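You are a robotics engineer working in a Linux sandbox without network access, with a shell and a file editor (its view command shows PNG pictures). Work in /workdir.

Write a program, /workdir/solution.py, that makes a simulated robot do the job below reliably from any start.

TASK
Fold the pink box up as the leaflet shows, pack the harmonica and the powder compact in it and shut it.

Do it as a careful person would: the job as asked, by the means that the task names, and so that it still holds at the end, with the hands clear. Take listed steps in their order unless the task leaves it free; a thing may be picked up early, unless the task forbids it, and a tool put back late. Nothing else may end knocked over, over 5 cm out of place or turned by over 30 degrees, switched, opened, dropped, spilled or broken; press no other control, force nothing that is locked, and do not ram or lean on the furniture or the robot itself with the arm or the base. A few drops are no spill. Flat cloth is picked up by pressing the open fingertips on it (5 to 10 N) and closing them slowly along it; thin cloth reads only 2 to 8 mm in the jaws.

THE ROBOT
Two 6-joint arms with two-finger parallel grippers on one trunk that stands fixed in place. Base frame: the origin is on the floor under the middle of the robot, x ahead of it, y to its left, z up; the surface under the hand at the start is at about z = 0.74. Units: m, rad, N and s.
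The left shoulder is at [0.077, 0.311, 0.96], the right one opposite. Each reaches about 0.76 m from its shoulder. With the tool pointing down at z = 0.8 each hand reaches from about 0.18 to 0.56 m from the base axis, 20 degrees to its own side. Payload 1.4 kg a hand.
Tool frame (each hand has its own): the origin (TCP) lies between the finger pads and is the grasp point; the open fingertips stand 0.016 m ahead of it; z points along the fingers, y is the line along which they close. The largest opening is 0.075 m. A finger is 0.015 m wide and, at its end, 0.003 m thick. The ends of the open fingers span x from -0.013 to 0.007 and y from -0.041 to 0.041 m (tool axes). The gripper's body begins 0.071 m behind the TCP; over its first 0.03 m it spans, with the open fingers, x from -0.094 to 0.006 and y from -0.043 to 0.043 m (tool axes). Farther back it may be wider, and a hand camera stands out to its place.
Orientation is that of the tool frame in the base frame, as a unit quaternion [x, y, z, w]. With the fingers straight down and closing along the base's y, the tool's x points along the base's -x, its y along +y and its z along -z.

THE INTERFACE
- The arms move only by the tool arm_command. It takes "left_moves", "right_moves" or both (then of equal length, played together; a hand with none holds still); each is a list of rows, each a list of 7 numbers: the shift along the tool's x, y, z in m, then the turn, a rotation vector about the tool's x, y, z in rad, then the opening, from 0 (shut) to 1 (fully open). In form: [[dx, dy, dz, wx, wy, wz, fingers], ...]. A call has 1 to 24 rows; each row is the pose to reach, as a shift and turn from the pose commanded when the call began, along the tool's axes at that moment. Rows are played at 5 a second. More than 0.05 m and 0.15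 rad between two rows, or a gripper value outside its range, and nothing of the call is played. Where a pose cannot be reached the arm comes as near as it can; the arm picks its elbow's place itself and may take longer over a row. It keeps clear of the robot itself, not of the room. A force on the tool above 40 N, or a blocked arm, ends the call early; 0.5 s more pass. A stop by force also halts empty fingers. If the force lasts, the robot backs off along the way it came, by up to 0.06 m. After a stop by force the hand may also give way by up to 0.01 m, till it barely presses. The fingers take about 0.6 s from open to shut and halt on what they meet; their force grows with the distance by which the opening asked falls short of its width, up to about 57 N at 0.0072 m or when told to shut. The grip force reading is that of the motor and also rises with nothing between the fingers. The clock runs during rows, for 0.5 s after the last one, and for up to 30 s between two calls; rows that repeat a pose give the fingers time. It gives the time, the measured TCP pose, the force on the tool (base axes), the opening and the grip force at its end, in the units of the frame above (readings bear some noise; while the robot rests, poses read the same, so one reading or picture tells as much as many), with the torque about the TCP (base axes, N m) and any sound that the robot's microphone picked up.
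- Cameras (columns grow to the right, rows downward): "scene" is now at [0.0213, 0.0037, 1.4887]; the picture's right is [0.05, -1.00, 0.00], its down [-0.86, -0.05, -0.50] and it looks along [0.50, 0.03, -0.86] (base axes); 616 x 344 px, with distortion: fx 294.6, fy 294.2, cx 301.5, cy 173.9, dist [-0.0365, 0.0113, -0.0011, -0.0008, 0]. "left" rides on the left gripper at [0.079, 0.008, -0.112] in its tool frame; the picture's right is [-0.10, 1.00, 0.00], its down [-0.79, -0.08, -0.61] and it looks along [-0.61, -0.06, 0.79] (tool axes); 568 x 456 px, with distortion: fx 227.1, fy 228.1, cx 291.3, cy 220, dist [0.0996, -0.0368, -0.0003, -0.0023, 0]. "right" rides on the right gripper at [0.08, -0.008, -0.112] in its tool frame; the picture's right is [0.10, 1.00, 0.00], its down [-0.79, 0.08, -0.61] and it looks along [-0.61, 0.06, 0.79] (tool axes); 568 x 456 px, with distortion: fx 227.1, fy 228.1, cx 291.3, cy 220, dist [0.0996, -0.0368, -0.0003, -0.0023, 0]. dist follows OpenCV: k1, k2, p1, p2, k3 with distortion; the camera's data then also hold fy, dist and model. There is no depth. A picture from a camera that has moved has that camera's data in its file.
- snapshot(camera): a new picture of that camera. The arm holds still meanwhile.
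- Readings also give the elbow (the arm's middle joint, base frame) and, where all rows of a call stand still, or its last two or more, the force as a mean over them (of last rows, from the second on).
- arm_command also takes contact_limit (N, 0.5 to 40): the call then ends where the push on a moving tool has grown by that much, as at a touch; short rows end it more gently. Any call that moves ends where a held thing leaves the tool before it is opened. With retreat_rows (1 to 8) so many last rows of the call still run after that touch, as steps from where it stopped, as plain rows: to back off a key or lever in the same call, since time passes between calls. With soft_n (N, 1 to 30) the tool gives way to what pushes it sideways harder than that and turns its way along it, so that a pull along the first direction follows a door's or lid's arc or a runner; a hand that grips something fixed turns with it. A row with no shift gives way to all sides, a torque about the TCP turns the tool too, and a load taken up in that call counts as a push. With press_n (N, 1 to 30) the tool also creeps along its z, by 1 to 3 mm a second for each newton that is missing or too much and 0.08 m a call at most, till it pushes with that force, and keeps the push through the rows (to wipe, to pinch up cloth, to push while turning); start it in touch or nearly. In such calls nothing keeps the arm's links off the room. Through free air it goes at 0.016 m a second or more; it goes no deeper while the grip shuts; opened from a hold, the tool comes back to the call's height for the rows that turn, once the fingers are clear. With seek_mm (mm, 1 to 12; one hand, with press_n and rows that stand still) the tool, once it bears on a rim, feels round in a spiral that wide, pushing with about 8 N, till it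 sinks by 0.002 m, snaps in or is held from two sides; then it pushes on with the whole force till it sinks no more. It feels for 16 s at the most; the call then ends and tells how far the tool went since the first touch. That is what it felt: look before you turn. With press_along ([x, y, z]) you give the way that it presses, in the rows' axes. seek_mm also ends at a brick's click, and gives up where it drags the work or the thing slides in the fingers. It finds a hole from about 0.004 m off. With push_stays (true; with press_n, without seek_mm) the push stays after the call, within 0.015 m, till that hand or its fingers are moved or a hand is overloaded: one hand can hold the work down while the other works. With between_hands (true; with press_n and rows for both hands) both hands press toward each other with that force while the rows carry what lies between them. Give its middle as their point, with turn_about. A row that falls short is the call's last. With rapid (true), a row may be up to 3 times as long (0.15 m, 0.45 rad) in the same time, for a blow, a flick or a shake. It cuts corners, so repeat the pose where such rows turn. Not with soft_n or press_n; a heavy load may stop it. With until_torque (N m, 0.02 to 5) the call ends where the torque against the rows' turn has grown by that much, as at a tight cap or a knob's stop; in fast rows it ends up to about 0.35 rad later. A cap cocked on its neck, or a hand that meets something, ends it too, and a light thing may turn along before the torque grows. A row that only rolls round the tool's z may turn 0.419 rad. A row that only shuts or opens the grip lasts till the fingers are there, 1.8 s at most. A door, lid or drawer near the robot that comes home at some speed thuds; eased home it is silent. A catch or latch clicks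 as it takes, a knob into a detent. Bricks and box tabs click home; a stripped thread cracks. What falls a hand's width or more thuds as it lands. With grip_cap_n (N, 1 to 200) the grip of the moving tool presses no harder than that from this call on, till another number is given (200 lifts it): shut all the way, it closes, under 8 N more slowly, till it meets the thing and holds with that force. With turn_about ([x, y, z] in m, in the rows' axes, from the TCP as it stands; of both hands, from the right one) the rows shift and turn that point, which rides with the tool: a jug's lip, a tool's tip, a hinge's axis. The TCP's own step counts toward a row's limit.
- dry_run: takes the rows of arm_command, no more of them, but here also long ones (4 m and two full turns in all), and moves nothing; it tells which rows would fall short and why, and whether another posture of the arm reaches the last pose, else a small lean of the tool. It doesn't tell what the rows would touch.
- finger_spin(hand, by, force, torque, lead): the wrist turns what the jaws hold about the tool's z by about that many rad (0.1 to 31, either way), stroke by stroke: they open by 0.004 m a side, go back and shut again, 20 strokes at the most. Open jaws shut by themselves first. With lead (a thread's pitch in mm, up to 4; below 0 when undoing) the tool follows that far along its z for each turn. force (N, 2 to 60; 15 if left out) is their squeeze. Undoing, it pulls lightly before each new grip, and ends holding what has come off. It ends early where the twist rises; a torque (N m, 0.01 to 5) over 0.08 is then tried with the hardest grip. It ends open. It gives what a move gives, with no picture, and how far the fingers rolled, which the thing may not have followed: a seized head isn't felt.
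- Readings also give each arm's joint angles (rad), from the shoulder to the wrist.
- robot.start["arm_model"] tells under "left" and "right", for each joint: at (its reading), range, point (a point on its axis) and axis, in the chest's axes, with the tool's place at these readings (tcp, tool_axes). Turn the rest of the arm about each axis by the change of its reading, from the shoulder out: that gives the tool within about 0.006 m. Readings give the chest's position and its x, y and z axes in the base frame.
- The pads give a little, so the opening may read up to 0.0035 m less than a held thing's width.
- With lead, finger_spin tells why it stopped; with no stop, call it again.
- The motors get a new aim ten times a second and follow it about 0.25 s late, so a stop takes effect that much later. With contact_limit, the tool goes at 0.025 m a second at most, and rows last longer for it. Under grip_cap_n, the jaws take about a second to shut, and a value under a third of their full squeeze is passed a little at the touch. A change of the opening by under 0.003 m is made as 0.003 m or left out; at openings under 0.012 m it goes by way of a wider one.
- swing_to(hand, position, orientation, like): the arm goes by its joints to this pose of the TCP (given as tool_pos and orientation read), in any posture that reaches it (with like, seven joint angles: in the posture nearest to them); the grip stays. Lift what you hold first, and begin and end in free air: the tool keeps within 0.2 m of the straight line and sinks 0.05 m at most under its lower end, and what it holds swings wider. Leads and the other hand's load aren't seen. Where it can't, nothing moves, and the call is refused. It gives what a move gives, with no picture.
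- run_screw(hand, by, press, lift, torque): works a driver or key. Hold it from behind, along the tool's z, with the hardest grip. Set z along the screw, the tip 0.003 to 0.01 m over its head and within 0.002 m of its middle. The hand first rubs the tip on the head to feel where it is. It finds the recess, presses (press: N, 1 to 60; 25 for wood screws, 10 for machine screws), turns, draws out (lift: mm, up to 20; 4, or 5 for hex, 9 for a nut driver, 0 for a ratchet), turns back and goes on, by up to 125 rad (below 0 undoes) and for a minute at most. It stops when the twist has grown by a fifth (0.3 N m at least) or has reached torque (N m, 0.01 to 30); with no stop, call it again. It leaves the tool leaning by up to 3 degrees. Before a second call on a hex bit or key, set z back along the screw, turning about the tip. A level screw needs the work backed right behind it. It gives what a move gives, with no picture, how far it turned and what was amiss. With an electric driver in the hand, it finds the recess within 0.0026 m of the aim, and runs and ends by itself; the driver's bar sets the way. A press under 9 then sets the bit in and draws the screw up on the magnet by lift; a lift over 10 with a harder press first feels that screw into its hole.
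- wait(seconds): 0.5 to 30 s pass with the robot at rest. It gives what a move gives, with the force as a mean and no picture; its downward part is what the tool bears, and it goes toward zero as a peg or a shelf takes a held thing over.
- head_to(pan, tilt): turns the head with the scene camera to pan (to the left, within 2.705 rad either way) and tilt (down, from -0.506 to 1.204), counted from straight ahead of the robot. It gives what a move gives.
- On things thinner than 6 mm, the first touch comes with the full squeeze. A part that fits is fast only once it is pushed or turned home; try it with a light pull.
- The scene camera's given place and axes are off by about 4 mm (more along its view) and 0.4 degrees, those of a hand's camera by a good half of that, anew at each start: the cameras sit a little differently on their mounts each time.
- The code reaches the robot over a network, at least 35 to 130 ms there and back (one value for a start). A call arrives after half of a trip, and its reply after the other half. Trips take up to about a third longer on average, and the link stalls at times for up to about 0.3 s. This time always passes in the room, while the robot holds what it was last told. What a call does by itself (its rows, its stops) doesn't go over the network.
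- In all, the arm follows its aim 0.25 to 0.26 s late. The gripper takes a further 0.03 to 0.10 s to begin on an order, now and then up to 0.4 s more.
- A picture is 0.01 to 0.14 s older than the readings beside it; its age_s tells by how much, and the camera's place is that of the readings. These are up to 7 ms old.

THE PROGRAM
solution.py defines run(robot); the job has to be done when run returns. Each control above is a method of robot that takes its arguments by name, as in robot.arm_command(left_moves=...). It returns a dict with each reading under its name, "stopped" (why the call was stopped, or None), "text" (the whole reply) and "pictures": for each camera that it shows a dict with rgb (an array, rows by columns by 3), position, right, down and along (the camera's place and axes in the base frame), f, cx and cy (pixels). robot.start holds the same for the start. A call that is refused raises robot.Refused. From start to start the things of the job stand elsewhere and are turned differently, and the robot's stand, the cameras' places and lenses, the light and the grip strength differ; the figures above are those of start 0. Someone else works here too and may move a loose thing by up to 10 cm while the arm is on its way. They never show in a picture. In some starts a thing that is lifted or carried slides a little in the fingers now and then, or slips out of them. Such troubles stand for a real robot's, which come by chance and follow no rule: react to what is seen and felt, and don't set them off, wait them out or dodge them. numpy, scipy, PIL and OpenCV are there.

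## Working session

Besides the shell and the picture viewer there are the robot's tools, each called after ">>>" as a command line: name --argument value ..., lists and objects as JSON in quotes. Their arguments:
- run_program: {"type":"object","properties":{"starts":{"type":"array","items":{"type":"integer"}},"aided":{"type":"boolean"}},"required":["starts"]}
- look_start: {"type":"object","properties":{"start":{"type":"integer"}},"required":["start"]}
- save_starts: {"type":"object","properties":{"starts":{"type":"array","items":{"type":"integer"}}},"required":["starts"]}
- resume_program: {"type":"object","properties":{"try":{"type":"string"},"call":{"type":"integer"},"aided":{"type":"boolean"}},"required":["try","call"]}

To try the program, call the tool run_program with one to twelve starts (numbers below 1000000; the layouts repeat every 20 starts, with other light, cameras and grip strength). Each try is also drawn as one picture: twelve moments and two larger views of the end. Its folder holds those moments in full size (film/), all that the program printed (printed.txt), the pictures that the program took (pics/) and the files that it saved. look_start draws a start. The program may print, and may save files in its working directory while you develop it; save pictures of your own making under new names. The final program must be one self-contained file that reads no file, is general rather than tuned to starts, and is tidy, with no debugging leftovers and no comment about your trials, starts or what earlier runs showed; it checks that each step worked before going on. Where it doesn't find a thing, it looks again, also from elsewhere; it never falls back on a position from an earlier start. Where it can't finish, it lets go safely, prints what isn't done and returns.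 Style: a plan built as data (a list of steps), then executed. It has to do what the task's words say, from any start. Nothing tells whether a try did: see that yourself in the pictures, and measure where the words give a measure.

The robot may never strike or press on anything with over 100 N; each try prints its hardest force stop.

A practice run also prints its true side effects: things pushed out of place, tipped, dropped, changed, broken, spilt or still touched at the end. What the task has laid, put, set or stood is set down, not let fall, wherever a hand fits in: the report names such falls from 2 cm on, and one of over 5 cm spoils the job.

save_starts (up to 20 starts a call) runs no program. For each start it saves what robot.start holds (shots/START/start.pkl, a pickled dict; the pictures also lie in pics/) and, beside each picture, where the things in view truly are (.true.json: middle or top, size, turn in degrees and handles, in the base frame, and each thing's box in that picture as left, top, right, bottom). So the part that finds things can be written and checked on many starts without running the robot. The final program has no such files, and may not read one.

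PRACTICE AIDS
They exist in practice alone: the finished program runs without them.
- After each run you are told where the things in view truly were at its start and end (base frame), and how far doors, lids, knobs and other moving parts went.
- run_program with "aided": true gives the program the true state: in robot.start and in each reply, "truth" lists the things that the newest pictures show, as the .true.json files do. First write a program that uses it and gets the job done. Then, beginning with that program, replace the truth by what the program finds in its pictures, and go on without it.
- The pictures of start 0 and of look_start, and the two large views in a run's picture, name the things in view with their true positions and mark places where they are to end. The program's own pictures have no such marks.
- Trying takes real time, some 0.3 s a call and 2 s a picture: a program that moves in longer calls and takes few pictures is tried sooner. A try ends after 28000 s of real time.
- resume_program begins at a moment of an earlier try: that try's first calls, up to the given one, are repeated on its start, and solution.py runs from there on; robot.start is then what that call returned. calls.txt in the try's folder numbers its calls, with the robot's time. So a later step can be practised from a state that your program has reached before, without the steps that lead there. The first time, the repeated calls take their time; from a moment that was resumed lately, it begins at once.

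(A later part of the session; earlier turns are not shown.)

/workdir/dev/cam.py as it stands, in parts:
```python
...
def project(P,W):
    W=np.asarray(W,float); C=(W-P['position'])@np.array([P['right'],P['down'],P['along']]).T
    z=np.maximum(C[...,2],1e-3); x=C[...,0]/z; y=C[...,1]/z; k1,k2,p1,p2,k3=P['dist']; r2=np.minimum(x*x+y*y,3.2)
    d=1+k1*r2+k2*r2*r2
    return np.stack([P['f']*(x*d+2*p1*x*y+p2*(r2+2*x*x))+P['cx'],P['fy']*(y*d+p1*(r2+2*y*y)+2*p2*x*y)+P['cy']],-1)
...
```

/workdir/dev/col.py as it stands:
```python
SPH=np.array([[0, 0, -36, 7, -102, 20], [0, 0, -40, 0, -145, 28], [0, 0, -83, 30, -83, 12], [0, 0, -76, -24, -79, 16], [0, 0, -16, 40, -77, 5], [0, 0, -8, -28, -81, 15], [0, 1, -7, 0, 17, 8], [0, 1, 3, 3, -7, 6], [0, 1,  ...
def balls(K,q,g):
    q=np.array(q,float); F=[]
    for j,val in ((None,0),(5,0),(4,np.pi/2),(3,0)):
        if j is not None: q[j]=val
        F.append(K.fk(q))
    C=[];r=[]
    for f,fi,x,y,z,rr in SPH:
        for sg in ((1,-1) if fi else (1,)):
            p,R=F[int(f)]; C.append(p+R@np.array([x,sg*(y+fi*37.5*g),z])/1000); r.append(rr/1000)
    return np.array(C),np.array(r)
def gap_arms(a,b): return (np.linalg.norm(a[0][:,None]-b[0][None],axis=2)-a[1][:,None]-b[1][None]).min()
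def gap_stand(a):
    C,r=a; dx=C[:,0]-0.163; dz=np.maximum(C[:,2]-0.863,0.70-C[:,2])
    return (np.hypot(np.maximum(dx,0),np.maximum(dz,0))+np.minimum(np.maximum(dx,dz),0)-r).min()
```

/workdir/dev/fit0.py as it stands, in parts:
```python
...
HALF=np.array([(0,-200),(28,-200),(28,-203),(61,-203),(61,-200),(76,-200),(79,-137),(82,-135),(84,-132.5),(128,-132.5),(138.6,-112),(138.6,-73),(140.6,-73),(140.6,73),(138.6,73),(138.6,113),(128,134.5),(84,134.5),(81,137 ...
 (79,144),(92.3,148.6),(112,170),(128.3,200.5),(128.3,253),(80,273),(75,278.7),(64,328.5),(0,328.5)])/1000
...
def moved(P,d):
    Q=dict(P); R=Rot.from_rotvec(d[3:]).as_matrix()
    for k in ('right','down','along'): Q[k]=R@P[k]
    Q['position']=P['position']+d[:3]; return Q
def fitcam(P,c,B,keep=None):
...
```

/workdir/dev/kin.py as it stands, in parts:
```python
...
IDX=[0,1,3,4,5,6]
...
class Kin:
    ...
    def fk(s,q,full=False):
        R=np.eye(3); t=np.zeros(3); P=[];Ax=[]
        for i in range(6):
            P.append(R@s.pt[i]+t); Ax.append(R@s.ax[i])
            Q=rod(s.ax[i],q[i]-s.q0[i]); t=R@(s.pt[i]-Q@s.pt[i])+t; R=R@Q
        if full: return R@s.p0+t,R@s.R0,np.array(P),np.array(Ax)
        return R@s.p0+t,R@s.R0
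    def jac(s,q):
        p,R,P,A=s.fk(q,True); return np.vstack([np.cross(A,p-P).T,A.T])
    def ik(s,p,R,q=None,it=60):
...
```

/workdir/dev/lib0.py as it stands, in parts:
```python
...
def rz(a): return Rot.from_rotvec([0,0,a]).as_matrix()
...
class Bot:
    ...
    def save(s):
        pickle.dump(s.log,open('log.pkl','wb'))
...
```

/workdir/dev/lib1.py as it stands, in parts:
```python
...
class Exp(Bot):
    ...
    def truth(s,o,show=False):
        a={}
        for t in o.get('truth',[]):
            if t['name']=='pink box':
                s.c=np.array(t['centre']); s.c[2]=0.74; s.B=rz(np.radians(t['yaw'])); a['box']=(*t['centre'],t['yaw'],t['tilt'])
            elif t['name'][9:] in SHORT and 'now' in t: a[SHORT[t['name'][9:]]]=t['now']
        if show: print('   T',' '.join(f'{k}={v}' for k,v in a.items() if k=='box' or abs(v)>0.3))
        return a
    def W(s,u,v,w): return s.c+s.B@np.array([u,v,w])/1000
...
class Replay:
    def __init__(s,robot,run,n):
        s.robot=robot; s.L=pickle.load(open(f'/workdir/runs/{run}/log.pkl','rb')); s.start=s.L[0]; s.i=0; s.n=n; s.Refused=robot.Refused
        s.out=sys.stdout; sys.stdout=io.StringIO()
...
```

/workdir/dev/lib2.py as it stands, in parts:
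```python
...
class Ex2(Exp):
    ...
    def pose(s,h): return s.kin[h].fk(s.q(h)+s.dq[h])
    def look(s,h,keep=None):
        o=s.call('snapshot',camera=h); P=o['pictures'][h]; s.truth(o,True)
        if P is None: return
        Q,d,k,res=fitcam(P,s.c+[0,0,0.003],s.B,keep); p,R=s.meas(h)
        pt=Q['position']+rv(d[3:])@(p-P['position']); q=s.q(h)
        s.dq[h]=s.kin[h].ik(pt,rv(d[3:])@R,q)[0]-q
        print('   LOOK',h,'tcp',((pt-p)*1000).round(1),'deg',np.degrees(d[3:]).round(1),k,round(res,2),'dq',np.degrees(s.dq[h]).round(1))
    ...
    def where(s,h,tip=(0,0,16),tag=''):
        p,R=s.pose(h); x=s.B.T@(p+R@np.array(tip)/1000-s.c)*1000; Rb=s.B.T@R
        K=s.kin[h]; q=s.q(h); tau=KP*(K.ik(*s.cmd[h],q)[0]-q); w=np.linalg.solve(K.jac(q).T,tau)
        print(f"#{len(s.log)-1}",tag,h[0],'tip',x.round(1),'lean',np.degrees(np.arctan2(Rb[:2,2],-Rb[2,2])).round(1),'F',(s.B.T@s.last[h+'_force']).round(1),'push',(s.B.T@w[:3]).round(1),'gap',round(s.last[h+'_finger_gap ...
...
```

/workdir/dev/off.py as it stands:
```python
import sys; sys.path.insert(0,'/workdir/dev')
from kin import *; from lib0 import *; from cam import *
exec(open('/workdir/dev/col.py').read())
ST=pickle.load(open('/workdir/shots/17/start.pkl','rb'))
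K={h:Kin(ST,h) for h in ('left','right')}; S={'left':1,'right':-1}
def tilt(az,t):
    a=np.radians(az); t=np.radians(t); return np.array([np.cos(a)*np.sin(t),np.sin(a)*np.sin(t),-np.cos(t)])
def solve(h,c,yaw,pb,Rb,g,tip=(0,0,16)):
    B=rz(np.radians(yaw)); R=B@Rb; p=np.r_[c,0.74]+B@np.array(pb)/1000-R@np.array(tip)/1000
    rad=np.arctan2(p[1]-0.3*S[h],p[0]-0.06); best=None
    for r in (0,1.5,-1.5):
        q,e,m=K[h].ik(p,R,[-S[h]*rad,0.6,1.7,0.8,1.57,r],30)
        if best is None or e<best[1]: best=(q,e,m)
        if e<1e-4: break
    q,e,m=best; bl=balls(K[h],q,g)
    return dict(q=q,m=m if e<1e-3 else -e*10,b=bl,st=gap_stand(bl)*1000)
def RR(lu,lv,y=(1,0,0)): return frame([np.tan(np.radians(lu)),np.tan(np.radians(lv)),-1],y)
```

View /workdir/v/a.png

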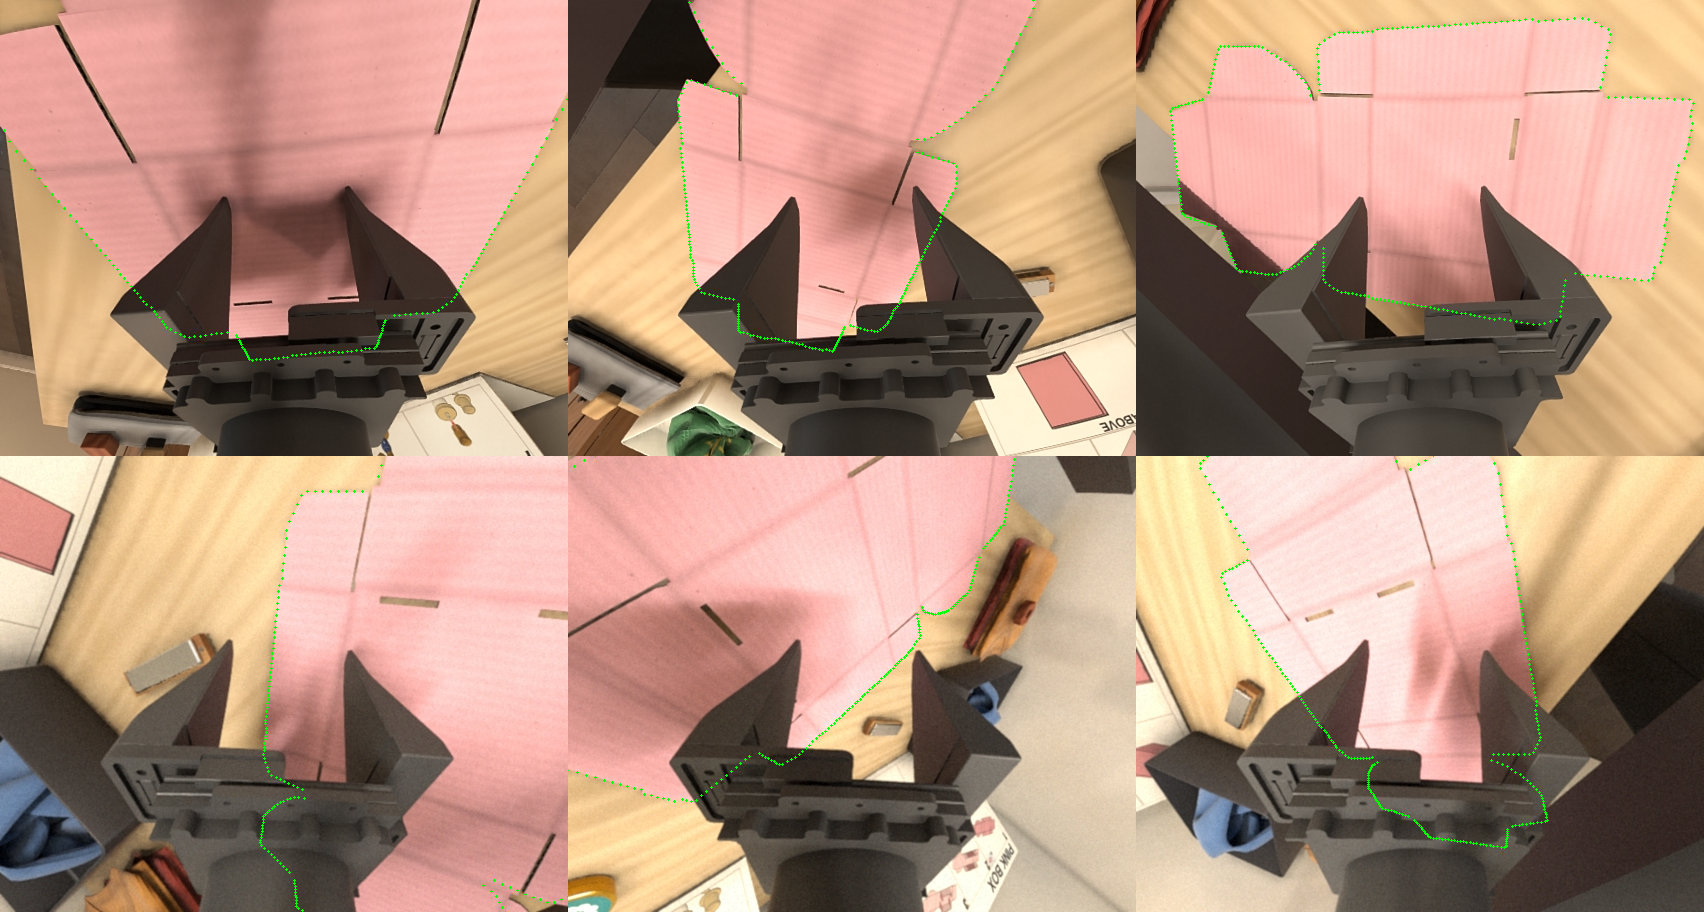

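```bash
cd /workdir; cat > /tmp/a4.py <<'E'
exec(open('/workdir/dev/off.py').read()); exec(open('/workdir/dev/fit0.py').read())
from PIL import Image
out=pickle.load(open('/tmp/cal.pkl','rb'))
U,V=np.meshgrid(np.arange(-150,150,.25),np.arange(-215,340,.25)); acc=np.zeros(U.shape+(3,)); ws=np.zeros(U.shape)+1e-9
for run in ('021_start14','021_start17'):
  L=pickle.load(open(f'/workdir/runs/{run}/log.pkl','rb')); t=[t for t in L[0]['truth'] if t['name']=='pink box'][0]
  c=np.array([*t['centre'][:2],0.743]); B=rz(np.radians(t['yaw'])); X=np.stack([U,V,0*U],-1)/1000@B.T+c
  for h in ('left','right'):
    for d in out[(run,h)]:
        if d['k']<170: continue
        P=L[d['i']]['pictures'][h]; Q,dd,k,res=fitcam(P,c,B); uv=project(Q,X).astype(np.float32)
        im=cv2.remap(P['rgb'],uv[...,0],uv[...,1],cv2.INTER_CUBIC).astype(float)
        dark=cv2.dilate(cv2.morphologyEx((P['rgb'].max(2)<125).astype(np.uint8),cv2.MORPH_OPEN,np.ones((7,7))),np.ones((7,7)))
        ok=cv2.remap(1-dark,uv[...,0],uv[...,1],cv2.INTER_NEAREST); D=X-Q['position']; r=np.linalg.norm(D,axis=-1)
        w=ok*(-D[...,2]/r/r)**6; acc+=im*w[...,None]; ws+=w; print(run,h,k,round(res,2),end='; ')
M=(acc/ws[...,None]).clip(0,255).astype(np.uint8); np.save('/tmp/mosaic.npy',M)
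M=M.transpose(1,0,2)[::-1].copy()
for v in range(-200,340,20):
    cv2.putText(M,str(v),(int((v+215)*4)-12,20),0,.5,(0,0,255)); M[24:40,int((v+215)*4)]=0
for u in range(-140,150,20):
    cv2.putText(M,str(u),(2,int((150-u)*4)+5),0,.5,(0,0,255)); M[int((150-u)*4),45:60]=0
P=np.vstack([HALF,HALF[::-1][1:]*[-1,1]])*1000
for u,v in P: cv2.circle(M,(int((v+215)*4),int((150-u)*4)),2,(0,160,0),-1)
Image.fromarray(M).save('/workdir/v/a.png')
E
python3 /tmp/a4.py
```

```text
021_start14 left 237 0.51; 021_start14 left 176 0.45; 021_start14 left 176 0.41; 021_start14 right 188 0.5; 021_start14 right 217 0.5; 021_start14 right 177 0.45; 021_start14 right 203 0.46; 021_start14 right 185 0.45; 021_start14 right 182 0.43; 021_start14 right 192 0.49; 021_start14 right 186 0.47; 021_start14 right 211 0.49; 021_start17 left 184 0.42; 021_start17 left 176 0.11; 021_start17 left 229 0.49; 021_start17 left 194 0.44; 021_start17 left 193 0.45; 021_start17 left 203 0.04; 021_start17 right 173 0.39; 021_start17 right 186 0.45; 021_start17 right 184 0.07; 021_start17 right 181 0.4; 021_start17 right 176 0.38; 021_start17 right 177 0.47; 
```

View /workdir/v/a.png

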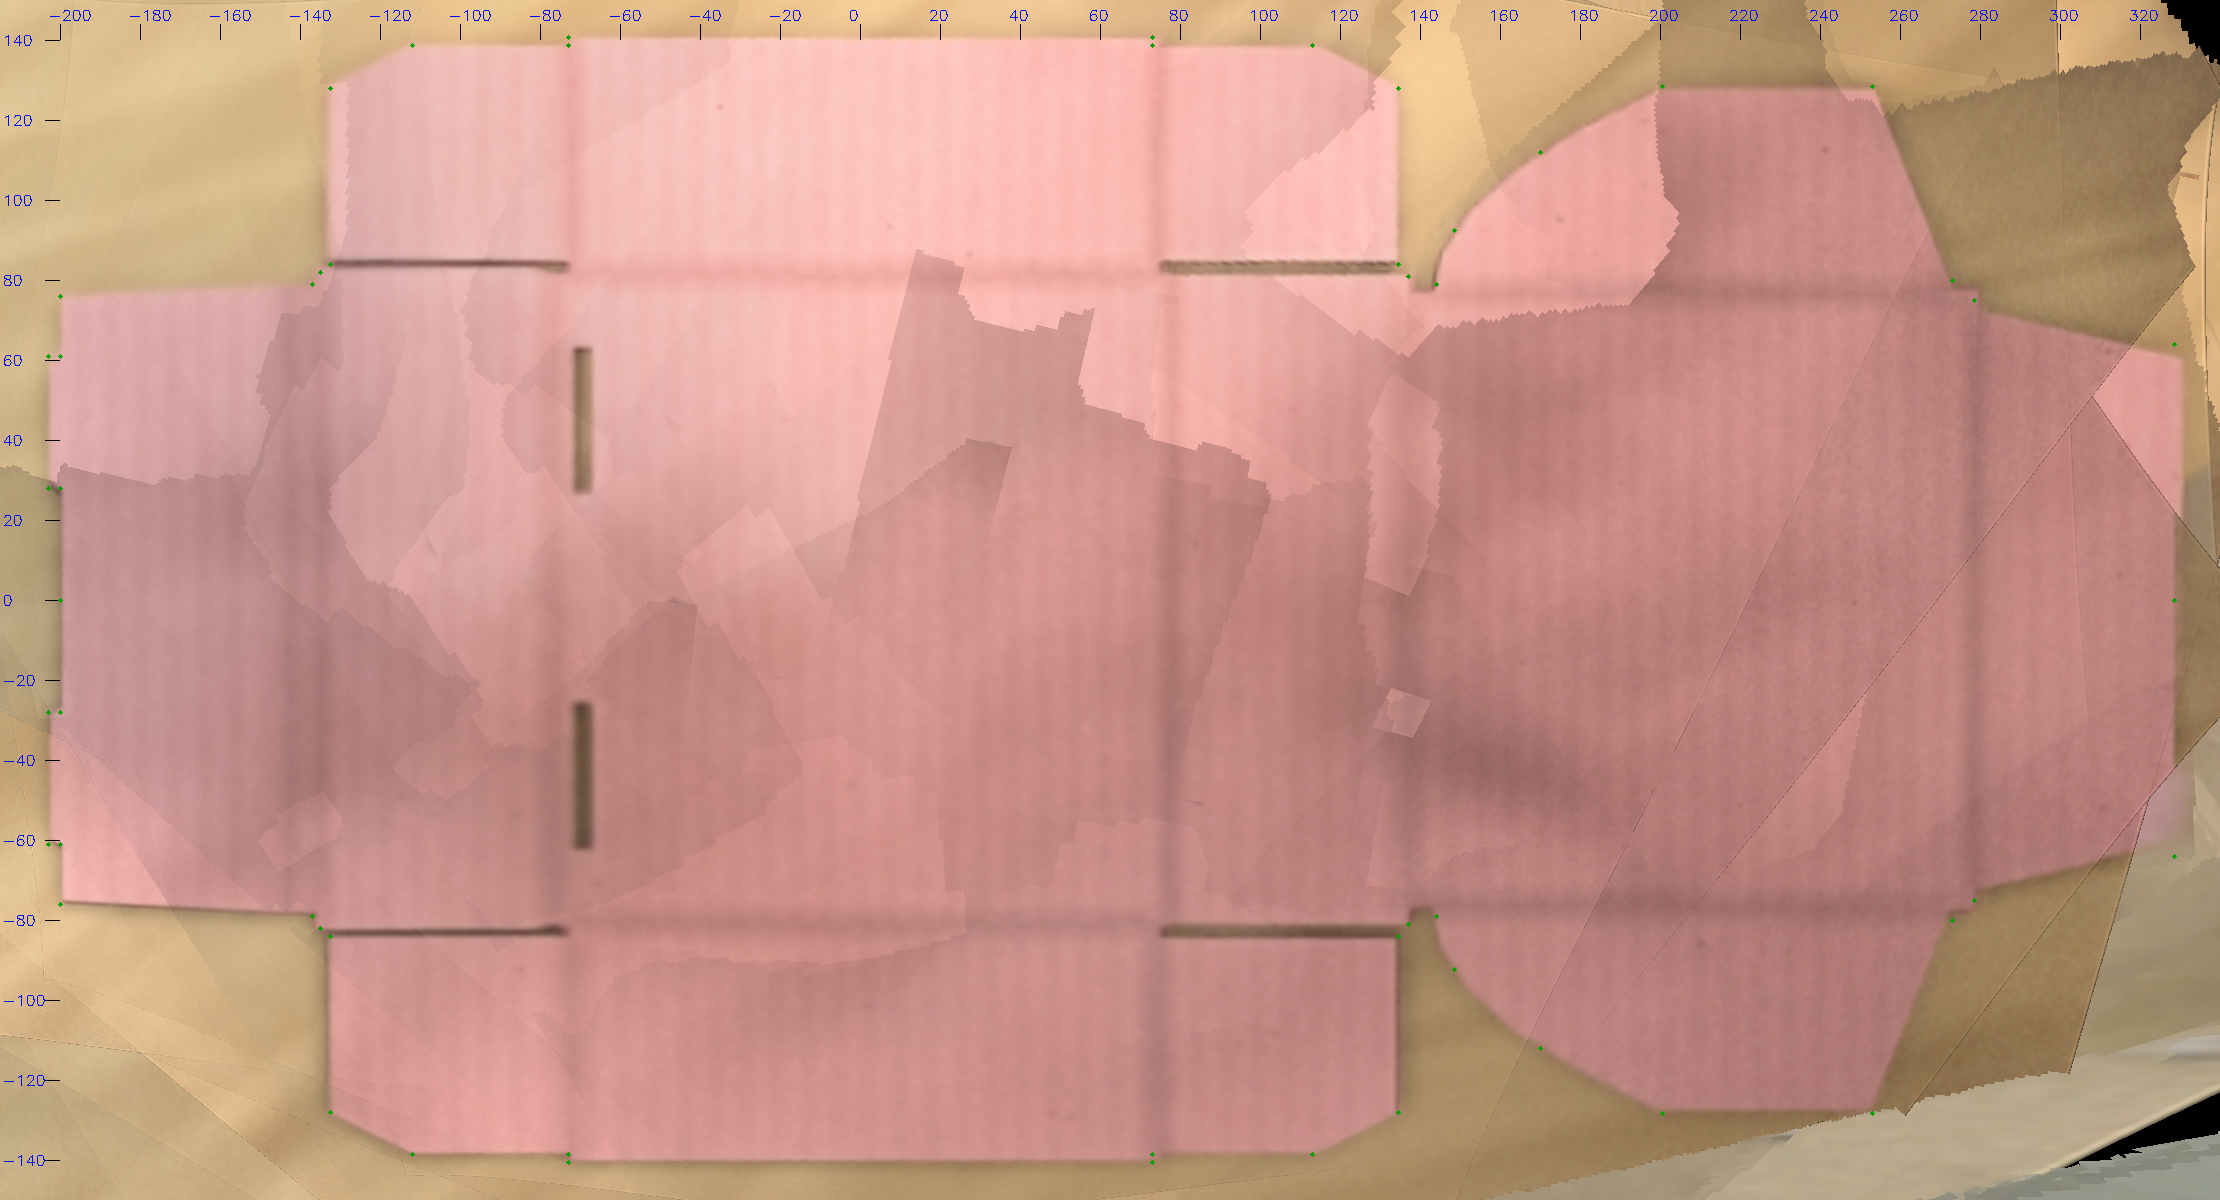

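```bash
cd /workdir; mkdir -p src; cat > src/a_geo.py <<'E'
import cv2
import numpy as np
from scipy.ndimage import gaussian_filter, map_coordinates
from scipy.spatial.transform import Rotation

TABLE = 0.74
HANDS = ("left", "right")
SIDE = {"left": 1, "right": -1}
OTHER = {"left": "right", "right": "left"}
UP = np.array([0.0, 0.0, 1.0])


# ---------------------------------------------------------------- geometry

def unit(v):
    v = np.asarray(v, float)
    return v / np.linalg.norm(v)


def turn(axis, angle):
    """Rotation matrix about a unit axis."""
    x, y, z = axis
    k = np.array([[0, -z, y], [z, 0, -x], [-y, x, 0]])
    return np.eye(3) + np.sin(angle) * k + (1 - np.cos(angle)) * k @ k


def from_rotvec(v):
    angle = np.linalg.norm(v)
    return turn(np.asarray(v) / angle, angle) if angle > 1e-12 else np.eye(3)


def to_rotvec(R):
    return Rotation.from_matrix(R).as_rotvec()


def frame(z, y):
    """Tool axes with the fingers along z, closing as nearly along y as can be."""
    z = unit(z)
    y = unit(y - z * np.dot(y, z))
    return np.c_[np.cross(y, z), y, z]

E
cat > src/b_box.py <<'E'

# ---------------------------------------------------------------- the box
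# Box axes, in mm: u across the box, v from the front wall to the lid, w up.

CARD = 3.0


def mirrored(half):
    return half + [(-u, v) for u, v in reversed(half)]


def rect(u0, u1, v0, v1):
    return [(u0, v0), (u1, v0), (u1, v1), (u0, v1)]


def build_panels():
    """name -> (parent, a point on the crease, direction away from it, convex pieces)."""
    panels = {
        "base": (None, (0, 0), (0, 0), [rect(-81.5, 81.5, -76.5, 76.8)]),
        "front": ("base", (0, -76.5), (0, -1), [rect(-82.7, 82.7, -135.5, -76.5)]),
        "rim": ("front", (0, -135.5), (0, -1), [rect(-79, 79, -142.5, -135.5)]),
        "inner": ("rim", (0, -142.5), (0, -1), [mirrored([(76, -200), (79, -142.5)]),
                                                rect(28, 61, -203, -199), rect(-61, -28, -203, -199)]),
        "back": ("base", (0, 76.8), (0, 1), [rect(-81, 81, 76.8, 136.5)]),
        "lid": ("back", (0, 136.5), (0, 1), [rect(-77, 77, 136.5, 279)]),
        "flap": ("lid", (0, 279), (0, 1), [mirrored([(72.5, 279), (60.5, 330)])]),
    }
    for s, tag in ((1, "+"), (-1, "-")):
        def flip(points):
            return [[(s * u, v) for u, v in points]]
        panels["side" + tag] = ("base", (s * 81.5, 0), (s, 0), flip(rect(81.5, 140.4, -72.8, 75)))
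        panels["front ear" + tag] = ("side" + tag, (s * 110, -72.8), (0, -1), flip(
            [(84.3, -72.8), (138.5, -72.8), (138.5, -112), (128, -132.8), (84.3, -132.8)]))
        panels["back ear" + tag] = ("side" + tag, (s * 110, 75), (0, 1), flip(
            [(84.3, 75), (138.5, 75), (138.5, 113.5), (128, 134.3), (84.3, 134.3)]))
        panels["wing" + tag] = ("lid", (s * 77, 210), (s, 0), flip(
            [(77, 143.5), (87, 145.3), (96, 151), (104, 159.5), (112, 170), (128, 200.5), (128, 253), (77, 272.5)]))
    return panels


PANELS = build_panels()
CREASES = [name for name in PANELS if name != "base"]
# Dark gaps in the flat card, each with the creases that must lie flat for it to show.
GAPS = [gap for s, tag in ((1, "+"), (-1, "-")) for gap in (
    (rect(s * 26, s * 62.5, -71.7, -66.8), ()),
    (rect(s * 82.5, s * 84.5, -132.8, -73), ("side" + tag, "front")),
    (rect(s * 81, s * 84.3, 75, 134.3), ("side" + tag, "back")))]


def panel_poses(angles):
    """name -> (R, t) that take a point of the flat blank to the folded box, in box axes."""
    poses = {"base": (np.eye(3), np.zeros(3))}
    for name in CREASES:
        parent, (u, v), (du, dv), _ = PANELS[name]
        hinge = np.array([u, v, CARD / 2])
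        fold = turn((dv, -du, 0), np.radians(angles[name]))
        R, t = poses[parent]
        poses[name] = (R @ fold, t + R @ (hinge - fold @ hinge))
    return poses


def edge_samples(step=5.0):
    """Points along all panel edges with their tangents, panel numbers and gap numbers."""
    rows = []
    outlines = [(k, -1, piece, (0, CARD)) for k, name in enumerate(PANELS) for piece in PANELS[name][3]]
    outlines += [(0, g, gap, (CARD,)) for g, (gap, _) in enumerate(GAPS)]
    for panel, gap, points, levels in outlines:
        points = np.array(points, float)
        for a, b in zip(points, np.roll(points, -1, 0)):
            n = int(np.linalg.norm(b - a) / step + 0.2)
            rows += [(*(a + (b - a) * (i + 0.5) / n), w, *unit(b - a), 0, panel, gap)
                     for i in range(n) for w in levels]
    rows = np.array(rows)
    return rows[:, :3], rows[:, 3:6], rows[:, 6].astype(int), rows[:, 7].astype(int)


EDGE_POINT, EDGE_TANGENT, EDGE_PANEL, EDGE_GAP = edge_samples()

E
cat > src/c_view.py <<'E'

# ---------------------------------------------------------------- pictures

class View:
    """A picture without its lens distortion, and the colour maps that the fits use."""

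    def __init__(self, picture):
        self.K = np.array([[picture["f"], 0, picture["cx"]], [0, picture["fy"], picture["cy"]], [0, 0, 1]])
        rgb = np.ascontiguousarray(picture["rgb"])
        self.height, self.width = rgb.shape[:2]
        maps = cv2.initUndistortRectifyMap(self.K, np.array(picture["dist"], float), None, self.K,
                                           (self.width, self.height), cv2.CV_32FC1)
        self.rgb = cv2.remap(rgb.astype(np.float32), *maps, cv2.INTER_CUBIC)
        self.inside = cv2.erode(cv2.remap(np.ones(rgb.shape[:2], np.uint8), *maps, cv2.INTER_NEAREST),
                                np.ones((5, 5)), borderValue=0)
        r, g, b = gaussian_filter(self.rgb, (0.7, 0.7, 0)).transpose(2, 0, 1)
        self.pink = r + b - 2 * g
        self.yellow = (g - b) / (g + 25)
        self.bright = (r + g + b) / 3
        self.place = (np.array([picture["right"], picture["down"], picture["along"]]).T,
                      np.array(picture["position"]))

    def pixels(self, points):
        """Pixels of points given in camera axes."""
        return points[..., :2] / np.maximum(points[..., 2:], 1e-6) * self.K.diagonal()[:2] + self.K[:2, 2]

    def sample(self, image, pixels):
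        return map_coordinates(image, [pixels[..., 1], pixels[..., 0]], order=1, mode="constant")

    def paint(self, canvas, corners, value, scale):
        """Fills the outline of a convex body whose corners are given in camera axes (mm)."""
        ahead, behind = corners[corners[:, 2] >= 15], corners[corners[:, 2] < 15]
        if not len(ahead):
            return
        cuts = [a + (b - a) * (15 - a[2]) / (b[2] - a[2]) for a in ahead for b in behind]
        pixels = (self.pixels(np.vstack([ahead, *cuts])) + 0.5) * scale - 0.5
        cv2.fillConvexPoly(canvas, cv2.convexHull(np.round(pixels * 4).astype(np.int32)), value, cv2.LINE_8, 2)

    def draw_box(self, poses, angles, scale=3):
        """Share of each pixel that shows card; poses take each panel into camera axes."""
        canvas = np.zeros((self.height * scale, self.width * scale), np.uint8)
        flat = {"base": True}
        for name in CREASES:
            flat[name] = flat[PANELS[name][0]] and abs(angles[name]) < 4
        shown = [all(flat[name] for name in needs) for _, needs in GAPS]
        for lying in (True, False):
            for name, (R, t) in poses.items():
                for piece in PANELS[name][3] if flat[name] == lying else ():
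                    corners = np.array([(u, v, w) for u, v in piece for w in (0, CARD)])
                    self.paint(canvas, corners @ R.T + t, 255, scale)
            R, t = poses["base"]
            for (gap, _), show in zip(GAPS, shown) if lying else ():
                if show:
                    self.paint(canvas, np.array([(u, v, CARD) for u, v in gap]) @ R.T + t, 0, scale)
        cover = cv2.resize(canvas, (self.width, self.height), interpolation=cv2.INTER_AREA) / np.float32(255)
        return cover, np.array(shown + [True])

    def match_edges(self, poses, angles, reach):
        """Seeks the box's outline within `reach` pixels of where the poses put it.

        Returns the numbers of the edge samples found, their pixels and normals, and how many were sought."""
        cover, shown = self.draw_box(poses, angles)
        cover = gaussian_filter(cover, 0.9)
        R, t = (np.array([pose[i] for pose in poses.values()])[EDGE_PANEL] for i in (0, 1))
        points = np.einsum("nij,nj->ni", R, EDGE_POINT) + t
        at = self.pixels(points)
        along = self.pixels(points + np.einsum("nij,nj->ni", R, EDGE_TANGENT)) - at
        stretch = np.linalg.norm(along, axis=1) + 1e-9
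        normal = along[:, ::-1] * (1, -1) / stretch[:, None]
        step = self.sample(cover, at - normal) - self.sample(cover, at + normal)
        normal *= np.where(step < 0, -1, 1)[:, None]
        keep = (points[:, 2] > 30) & shown[EDGE_GAP] & (self.sample(self.inside, at) > 0)
        keep &= np.where(EDGE_GAP >= 0, abs(step) > 0.08, abs(step) > 0.6) & (stretch > 0.15)
        index = np.flatnonzero(keep)
        at, normal, gap = at[index], normal[index], EDGE_GAP[index] >= 0

        def profile(image, half):
            return self.sample(image, at[:, None] + normal[:, None] * np.arange(-half, half + 0.1, 0.5)[:, None])

        pattern = profile(cover, 4)
        pattern -= pattern.mean(1, keepdims=True)
        size = (pattern ** 2).sum(1, keepdims=True) + 1e-6
        pink, yellow, bright, inside = (np.lib.stride_tricks.sliding_window_view(profile(image, reach + 4), 17, 1)
                                        for image in (self.pink, self.yellow, self.bright, self.inside))
        gain = np.einsum("nsk,nk->ns", pink, pattern) / size
        likeness = gain * np.sqrt(size / (17 * pink.var(2) + 1e-3))
        on_wood = (yellow[..., -3] - yellow[..., 2] > 0.09) & (bright[..., -3] > 0.4 * bright[..., 2])
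        in_card = (pink[..., 0] > 25) & (pink[..., -1] > 25)
        good = (likeness > 0.75) & (gain > 25) & (inside.min(2) > 0) & np.where(gap[:, None], in_card, on_wood)
        best = np.where(good, gain, 0).argmax(1)
        rows = np.arange(len(best))
        found = good[rows, best] & (best > 0) & (best < gain.shape[1] - 1)
        best = best.clip(1, gain.shape[1] - 2)
        a, b, c = (gain[rows, best + k] for k in (-1, 0, 1))
        found &= (b >= a) & (b >= c)
        shift = (best + 0.5 * (a - c) / np.minimum(a - 2 * b + c, -1e-6)) / 2 - reach
        return index[found], (at + normal * shift[:, None])[found], normal[found], len(index)

    def fit(self, model, mean, cov, reaches):
        """Iterated Kalman update of a state; model(state) gives the panel poses in camera axes and the angles.

        Returns the new mean and covariance, the edge samples that agree with it, and how many were sought."""
        state, prior, sigma = mean.copy(), np.linalg.inv(cov), np.sqrt(cov.diagonal())
        info, agree, sought = prior, np.zeros(0, int), 0
        for reach in reaches:
            index, pixels, normal, sought = self.match_edges(*model(state), reach)
            if len(index) < 8:
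                break

            def misses(x):
                poses = model(x)[0].values()
                R, t = (np.array([pose[i] for pose in poses])[EDGE_PANEL[index]] for i in (0, 1))
                return ((self.pixels(np.einsum("nij,nj->ni", R, EDGE_POINT[index]) + t) - pixels) * normal).sum(1)

            miss = misses(state)
            slope = np.array([misses(state + 1e-3 * e) - miss for e in np.diag(sigma)]).T / (1e-3 * sigma)
            change = np.zeros(len(state))
            for spread in reach * np.array([0.6, 0.4, 0.25, 0.2, 0.2]):
                weight = 1 / (1 + ((miss + slope @ change) / spread) ** 2) ** 2 / (1 + spread) ** 2
                info = prior + slope.T @ (slope * weight[:, None])
                change = -np.linalg.solve(info, slope.T @ (weight * miss) + prior @ (state - mean))
            state = state + change
            agree = index[abs(miss + slope @ change) < 1.0]
        return state, np.linalg.inv(info), agree, sought

E
cat > /tmp/a5.py <<'E'
import sys,time,pickle
exec(open('/workdir/dev/off.py').read())
for f in ('a_geo','b_box','c_view'): exec(open(f'/workdir/src/{f}.py').read())
from PIL import Image
def overlay(V,poses,ang,agree):
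    im=V.rgb.clip(0,255).astype(np.uint8).copy(); R,t=(np.array([p[i] for p in poses.values()])[EDGE_PANEL[agree]] for i in (0,1))
    cov=V.draw_box(poses,ang)[0]; im[cv2.Canny((cov*255).astype(np.uint8),50,150)>0]=(0,0,255)
    for x,y in V.pixels(np.einsum('nij,nj->ni',R,EDGE_POINT[agree])+t): cv2.circle(im,(int(round(x)),int(round(y))),1,(0,255,0),-1)
    return im
ANG={n:0. for n in CREASES}; FLAT=panel_poses(ANG); out={}; ims=[]
run=sys.argv[1]
L=pickle.load(open(f'/workdir/runs/{run}/log.pkl','rb')); t=[t for t in L[0]['truth'] if t['name']=='pink box'][0]
c=np.array([*t['centre'][:2],0.74]); B=rz(np.radians(t['yaw'])); KK={h:Kin(L[0],h) for h in K}
for rnd in (0,1):
  mean={h:np.median([d['dq'] for d in out[h] if len(d['agree'])>100],0) if rnd else np.zeros(6) for h in K}; out={h:[] for h in K}
  for i,o in enumerate(L[1:],1):
    if o['_call'][0]!='snapshot': continue
    h=o['_call'][1]['camera']
    if h=='scene' or (rnd==0 and i%3): continue
    l=L[i-1]; V=View(o['pictures'][h])
    p=np.array(l[h+'_tool_pos']); R=Rot.from_quat(l[h+'_orientation']).as_matrix(); q=KK[h].ik(p,R,np.array(l[h+'_joint angles'])[IDX],3)[0]
    Rm=R.T@V.place[0]; tm=R.T@(V.place[1]-p)
    def model(x):
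        p1,R1=KK[h].fk(q+x); Rc=R1@Rm; pc=p1+R1@tm; A=Rc.T@B; a=Rc.T@(c-pc)*1000
        return {n:(A@r,A@tt+a) for n,(r,tt) in FLAT.items()},ANG
    C0=np.diag(np.radians([2,4,5,5,2,3])**2); t0=time.time()
    x,C,agree,n=V.fit(model,mean[h],C0,(24,16,10,6,4,3) if rnd==0 else (14,8,5,3,3))
    out[h].append(dict(i=i,q=q,dq=x,I=np.linalg.inv(C)-np.linalg.inv(C0),agree=agree,n=n,qc=KK[h].ik(*l['_cmd'][h],q)[0],Rm=Rm,tm=tm,F=l[h+'_force']))
    if rnd and (h,len(out[h])-1) in (('left',38),('left',3),('left',10),('right',2),('right',8),('right',20)): ims.append(overlay(V,*model(x),agree))
print(time.time()-t0)
for h in K: print([(len(d['agree']),d['n']) for d in out[h]][:14],np.degrees(np.std([d['dq'] for d in out[h]],0)).round(1))
pickle.dump(out,open(f'/tmp/cal_{run}.pkl','wb'))
Image.fromarray(np.vstack([np.hstack(ims[:3]),np.hstack(ims[3:])])).save(f'/workdir/v/{run[-2:]}.png')
E
export OMP_NUM_THREADS=1; (python3 /tmp/a5.py 021_start14 & python3 /tmp/a5.py 021_start17; wait)
```

```text
0.05327653884887695
[(266, 502), (214, 405), (203, 441), (202, 416), (178, 362), (164, 338), (196, 508), (190, 366), (141, 408), (155, 365), (236, 502), (201, 459), (140, 314), (119, 294)] [0.6 0.4 0.7 0.6 0.3 0.7]
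[(210, 474), (194, 476), (73, 302), (90, 308), (206, 544), (189, 429), (193, 440), (218, 466), (158, 300), (177, 336), (277, 477), (194, 340), (232, 551), (221, 475)] [0.2 0.6 1.1 0.8 0.2 0.2]
0.05519413948059082
[(236, 442), (239, 399), (340, 517), (233, 434), (245, 456), (156, 280), (206, 452), (173, 349), (198, 348), (139, 340), (227, 372), (189, 433), (140, 247), (130, 238)] [0.7 0.7 1.3 1.2 0.3 0.8]
[(175, 444), (104, 304), (147, 297), (147, 502), (224, 417), (148, 298), (226, 469), (259, 372), (178, 478), (196, 367), (147, 324), (226, 389), (180, 324), (254, 463)] [0.3 0.3 0.7 0.5 0.2 0.3]
```

View /workdir/v/14.png

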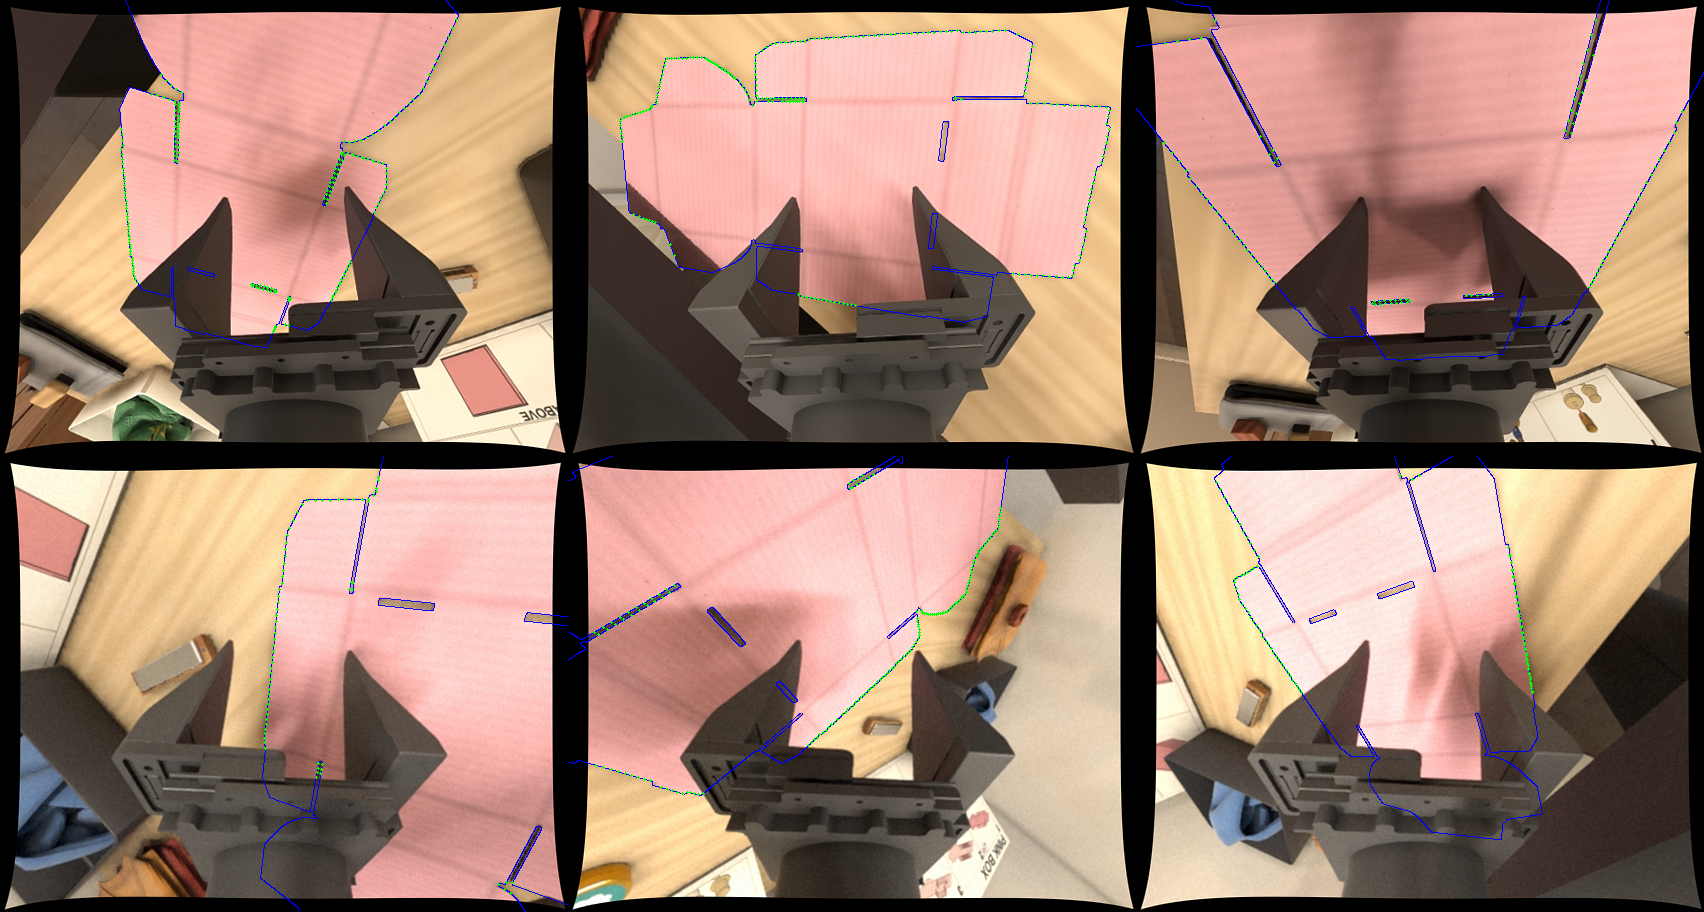

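```bash
cd /workdir; python3 - <<'E'
s=open('src/c_view.py').read()
s=s.replace("""        pattern -= pattern.mean(1, keepdims=True)
""","""        card = pattern[:, None] > 0.9
        pattern = pattern - pattern.mean(1, keepdims=True)
""").replace("in_card = (pink[..., 0] > 25) & (pink[..., -1] > 25)","in_card = ((pink > 20) | ~card).all(2)")
open('src/c_view.py','w').write(s)
E
export OMP_NUM_THREADS=1; (python3 /tmp/a5.py 021_start14 >/dev/null & python3 /tmp/a5.py 021_start17 > /dev/null; wait)
cat > /tmp/a6.py <<'E'
exec(open('/workdir/dev/off.py').read())
np.set_printoptions(precision=2,suppress=True,linewidth=200)
def grav(Kk,q):
    p,R,P,A=Kk.fk(q,True); pts=[(1,(P[1]+P[2])/2,1.2),(2,(P[2]+P[3])/2,1.0),(3,(P[3]+P[4])/2,0.45),(4,P[4],0.4),(5,p+R@[-0.03,0,-0.11],0.75)]
    return np.array([sum(A[j]@np.cross(c-P[j],[0,0,-9.81*m]) for k,c,m in pts if k>=j) for j in range(6)])
def feats(name,d,Kk):
    q=d['q']
    if name=='lin': return [np.diag(q-[0.7,0.6,1.7,0.8,1.57,0])]
    if name=='quad': return [np.diag((q-[0.7,0.6,1.7,0.8,1.57,0])**2)]
    if name=='sin': return [np.diag(np.sin(q)),np.diag(np.cos(q))]
    if name=='grav': return [np.diag(grav(Kk,q))]
    if name=='sg': return [np.diag(np.tanh(grav(Kk,q)/0.1))]
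    if name=='lag': return [np.diag(np.tanh((d['qc']-q-[0,0,.005,0,0,0])/0.002))]
    if name=='full': return [np.eye(6)*x for x in q-[0.7,0.6,1.7,0.8,1.57,0]]
for run in ('021_start14','021_start17'):
  out=pickle.load(open(f'/tmp/cal_{run}.pkl','rb'))
  for h in K:
    D=out[h][:37]; Kk=K[h]
    for model in ((),('lin',),('grav',),('lag',),('sin',),('lin','lag'),('grav','lag'),('sg','lag'),('sin','lag'),('sin','lag','grav'),('full',)):
        X=[];Y=[];JJ=[]
        for d in D:
            p,R=Kk.fk(d['q']); J=Kk.jac(d['q']); Ji=np.linalg.inv(J); r=R@d['tm']; sk=lambda v:np.cross(np.eye(3),v)
            M=Ji@np.block([[R,sk(r)@R],[0*R,R]]); Bx=Ji@np.c_[np.eye(6)[:,:3],np.r_[np.cross([0,0,1],p-[0.35,0.03,0]),0,0,1]]
            A=np.hstack([np.eye(6),M,Bx]+[f for n in model for f in feats(n,d,Kk)]); W=np.linalg.cholesky(np.linalg.inv(np.linalg.inv(d['I']+np.eye(6))+np.eye(6)*0.0005**2)).T
            X.append(W@A); Y.append(W@d['dq']); JJ.append((J,A,d['dq']))
        X=np.vstack(X); Y=np.hstack(Y); sig=np.r_[[.1]*6,[.0025]*3,[.0045]*3,[.0005]*3,0.005,[.1]*(X.shape[1]-16)]
        co=np.linalg.solve(X.T@X+np.diag(sig**-2),X.T@Y); e=np.array([J@(y-A@co) for J,A,y in JJ])
        print(run[-2:],h[0],model,'chi %.2f'%np.sqrt(np.mean((Y-X@co)**2)),'mm',np.median(abs(e[:,:3]),0)*1500,'deg %.2f'%(np.degrees(np.median(abs(e[:,3:])))*1.5), np.degrees(co[16:]) if model in(('grav','lag'),('lin','lag')) else '')
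E
python3 /tmp/a6.py
```

```text
14 l () chi 2.16 mm [1.02 0.99 1.05] deg 0.32 
14 l ('lin',) chi 1.96 mm [0.92 1.01 1.04] deg 0.38 
14 l ('grav',) chi 2.01 mm [0.96 1.04 1.06] deg 0.31 
14 l ('lag',) chi 1.84 mm [0.99 1.24 0.86] deg 0.31 
14 l ('sin',) chi 1.95 mm [0.82 0.89 1.03] deg 0.38 
14 l ('lin', 'lag') chi 1.69 mm [0.84 0.97 1.07] deg 0.38 [-0.85 -0.98 -0.55 -0.62  0.35  0.14 -0.14 -0.06 -0.01  0.01 -0.01 -0.04]
14 l ('grav', 'lag') chi 1.67 mm [0.83 1.38 0.92] deg 0.29 [ 0.   -0.01  0.12  0.47  0.08 -0.84 -0.17 -0.06 -0.02  0.   -0.02 -0.04]
14 l ('sg', 'lag') chi 1.71 mm [0.65 1.37 1.02] deg 0.25 
14 l ('sin', 'lag') chi 1.68 mm [0.68 0.98 1.07] deg 0.37 
14 l ('sin', 'lag', 'grav') chi 1.63 mm [0.88 1.02 1.01] deg 0.31 
14 l ('full',) chi 1.44 mm [0.47 0.92 0.62] deg 0.16 
14 r () chi 2.33 mm [1.1  1.29 1.55] deg 0.28 
14 r ('lin',) chi 2.02 mm [0.99 1.   1.32] deg 0.25 
14 r ('grav',) chi 2.05 mm [0.96 1.16 1.48] deg 0.29 
14 r ('lag',) chi 1.98 mm [0.85 0.82 1.42] deg 0.23 
14 r ('sin',) chi 1.98 mm [1.01 0.99 1.34] deg 0.28 
14 r ('lin', 'lag') chi 1.69 mm [0.68 0.9  1.19] deg 0.24 [-0.37  0.13  0.17 -1.08  0.34  0.06 -0.17 -0.05 -0.01  0.02 -0.06 -0.05]
14 r ('grav', 'lag') chi 1.66 mm [0.63 0.97 1.31] deg 0.26 [ 0.    0.02 -0.01  0.84 -0.49 -0.1  -0.18 -0.07  0.   -0.01 -0.05 -0.04]
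14 r ('sg', 'lag') chi 1.78 mm [0.6  0.96 1.41] deg 0.22 
14 r ('sin', 'lag') chi 1.66 mm [0.63 0.99 1.3 ] deg 0.22 
14 r ('sin', 'lag', 'grav') chi 1.55 mm [0.56 0.62 1.02] deg 0.20 
14 r ('full',) chi 1.49 mm [1.   0.79 0.83] deg 0.19 
17 l () chi 2.12 mm [1.18 0.97 0.72] deg 0.24 
17 l ('lin',) chi 1.83 mm [0.81 0.85 0.6 ] deg 0.23 
17 l ('grav',) chi 1.75 mm [0.95 0.91 0.53] deg 0.25 
17 l ('lag',) chi 1.71 mm [1.19 0.57 0.54] deg 0.16 
17 l ('sin',) chi 1.77 mm [1.1  0.86 0.6 ] deg 0.27 
17 l ('lin', 'lag') chi 1.46 mm [0.86 0.42 0.61] deg 0.20 [ 0.58  0.01 -0.94 -0.97 -0.17 -0.16 -0.19 -0.03 -0.03 -0.07 -0.1  -0.01]
17 l ('grav', 'lag') chi 1.42 mm [0.92 0.63 0.48] deg 0.19 [ 0.    0.09  0.08  0.56  0.74  0.87 -0.14 -0.02 -0.04 -0.05 -0.06 -0.05]
17 l ('sg', 'lag') chi 1.38 mm [1.26 0.67 0.59] deg 0.18 
17 l ('sin', 'lag') chi 1.43 mm [0.88 0.49 0.56] deg 0.21 
17 l ('sin', 'lag', 'grav') chi 1.37 mm [0.81 0.58 0.43] deg 0.23 
17 l ('full',) chi 1.38 mm [0.83 0.65 0.35] deg 0.16 
17 r () chi 2.39 mm [1.06 1.07 1.22] deg 0.27 
17 r ('lin',) chi 2.15 mm [1.24 1.14 0.96] deg 0.29 
17 r ('grav',) chi 2.05 mm [1.27 1.24 1.11] deg 0.24 
17 r ('lag',) chi 1.95 mm [1.04 0.58 1.19] deg 0.26 
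17 r ('sin',) chi 2.12 mm [1.2  1.03 0.83] deg 0.31 
17 r ('lin', 'lag') chi 1.74 mm [0.79 0.77 1.12] deg 0.24 [ 0.03  0.65 -0.01 -0.55  0.16 -0.06 -0.16 -0.09 -0.04 -0.04 -0.03  0.02]
17 r ('grav', 'lag') chi 1.63 mm [0.74 1.01 1.  ] deg 0.21 [ 0.    0.09  0.02  0.49 -0.17  2.24 -0.14 -0.1  -0.02 -0.03 -0.02  0.01]
17 r ('sg', 'lag') chi 1.70 mm [0.95 0.9  0.98] deg 0.23 
17 r ('sin', 'lag') chi 1.69 mm [0.87 0.82 1.09] deg 0.21 
17 r ('sin', 'lag', 'grav') chi 1.45 mm [0.95 0.78 0.98] deg 0.18 
17 r ('full',) chi 1.46 mm [0.88 0.89 0.4 ] deg 0.18 
```

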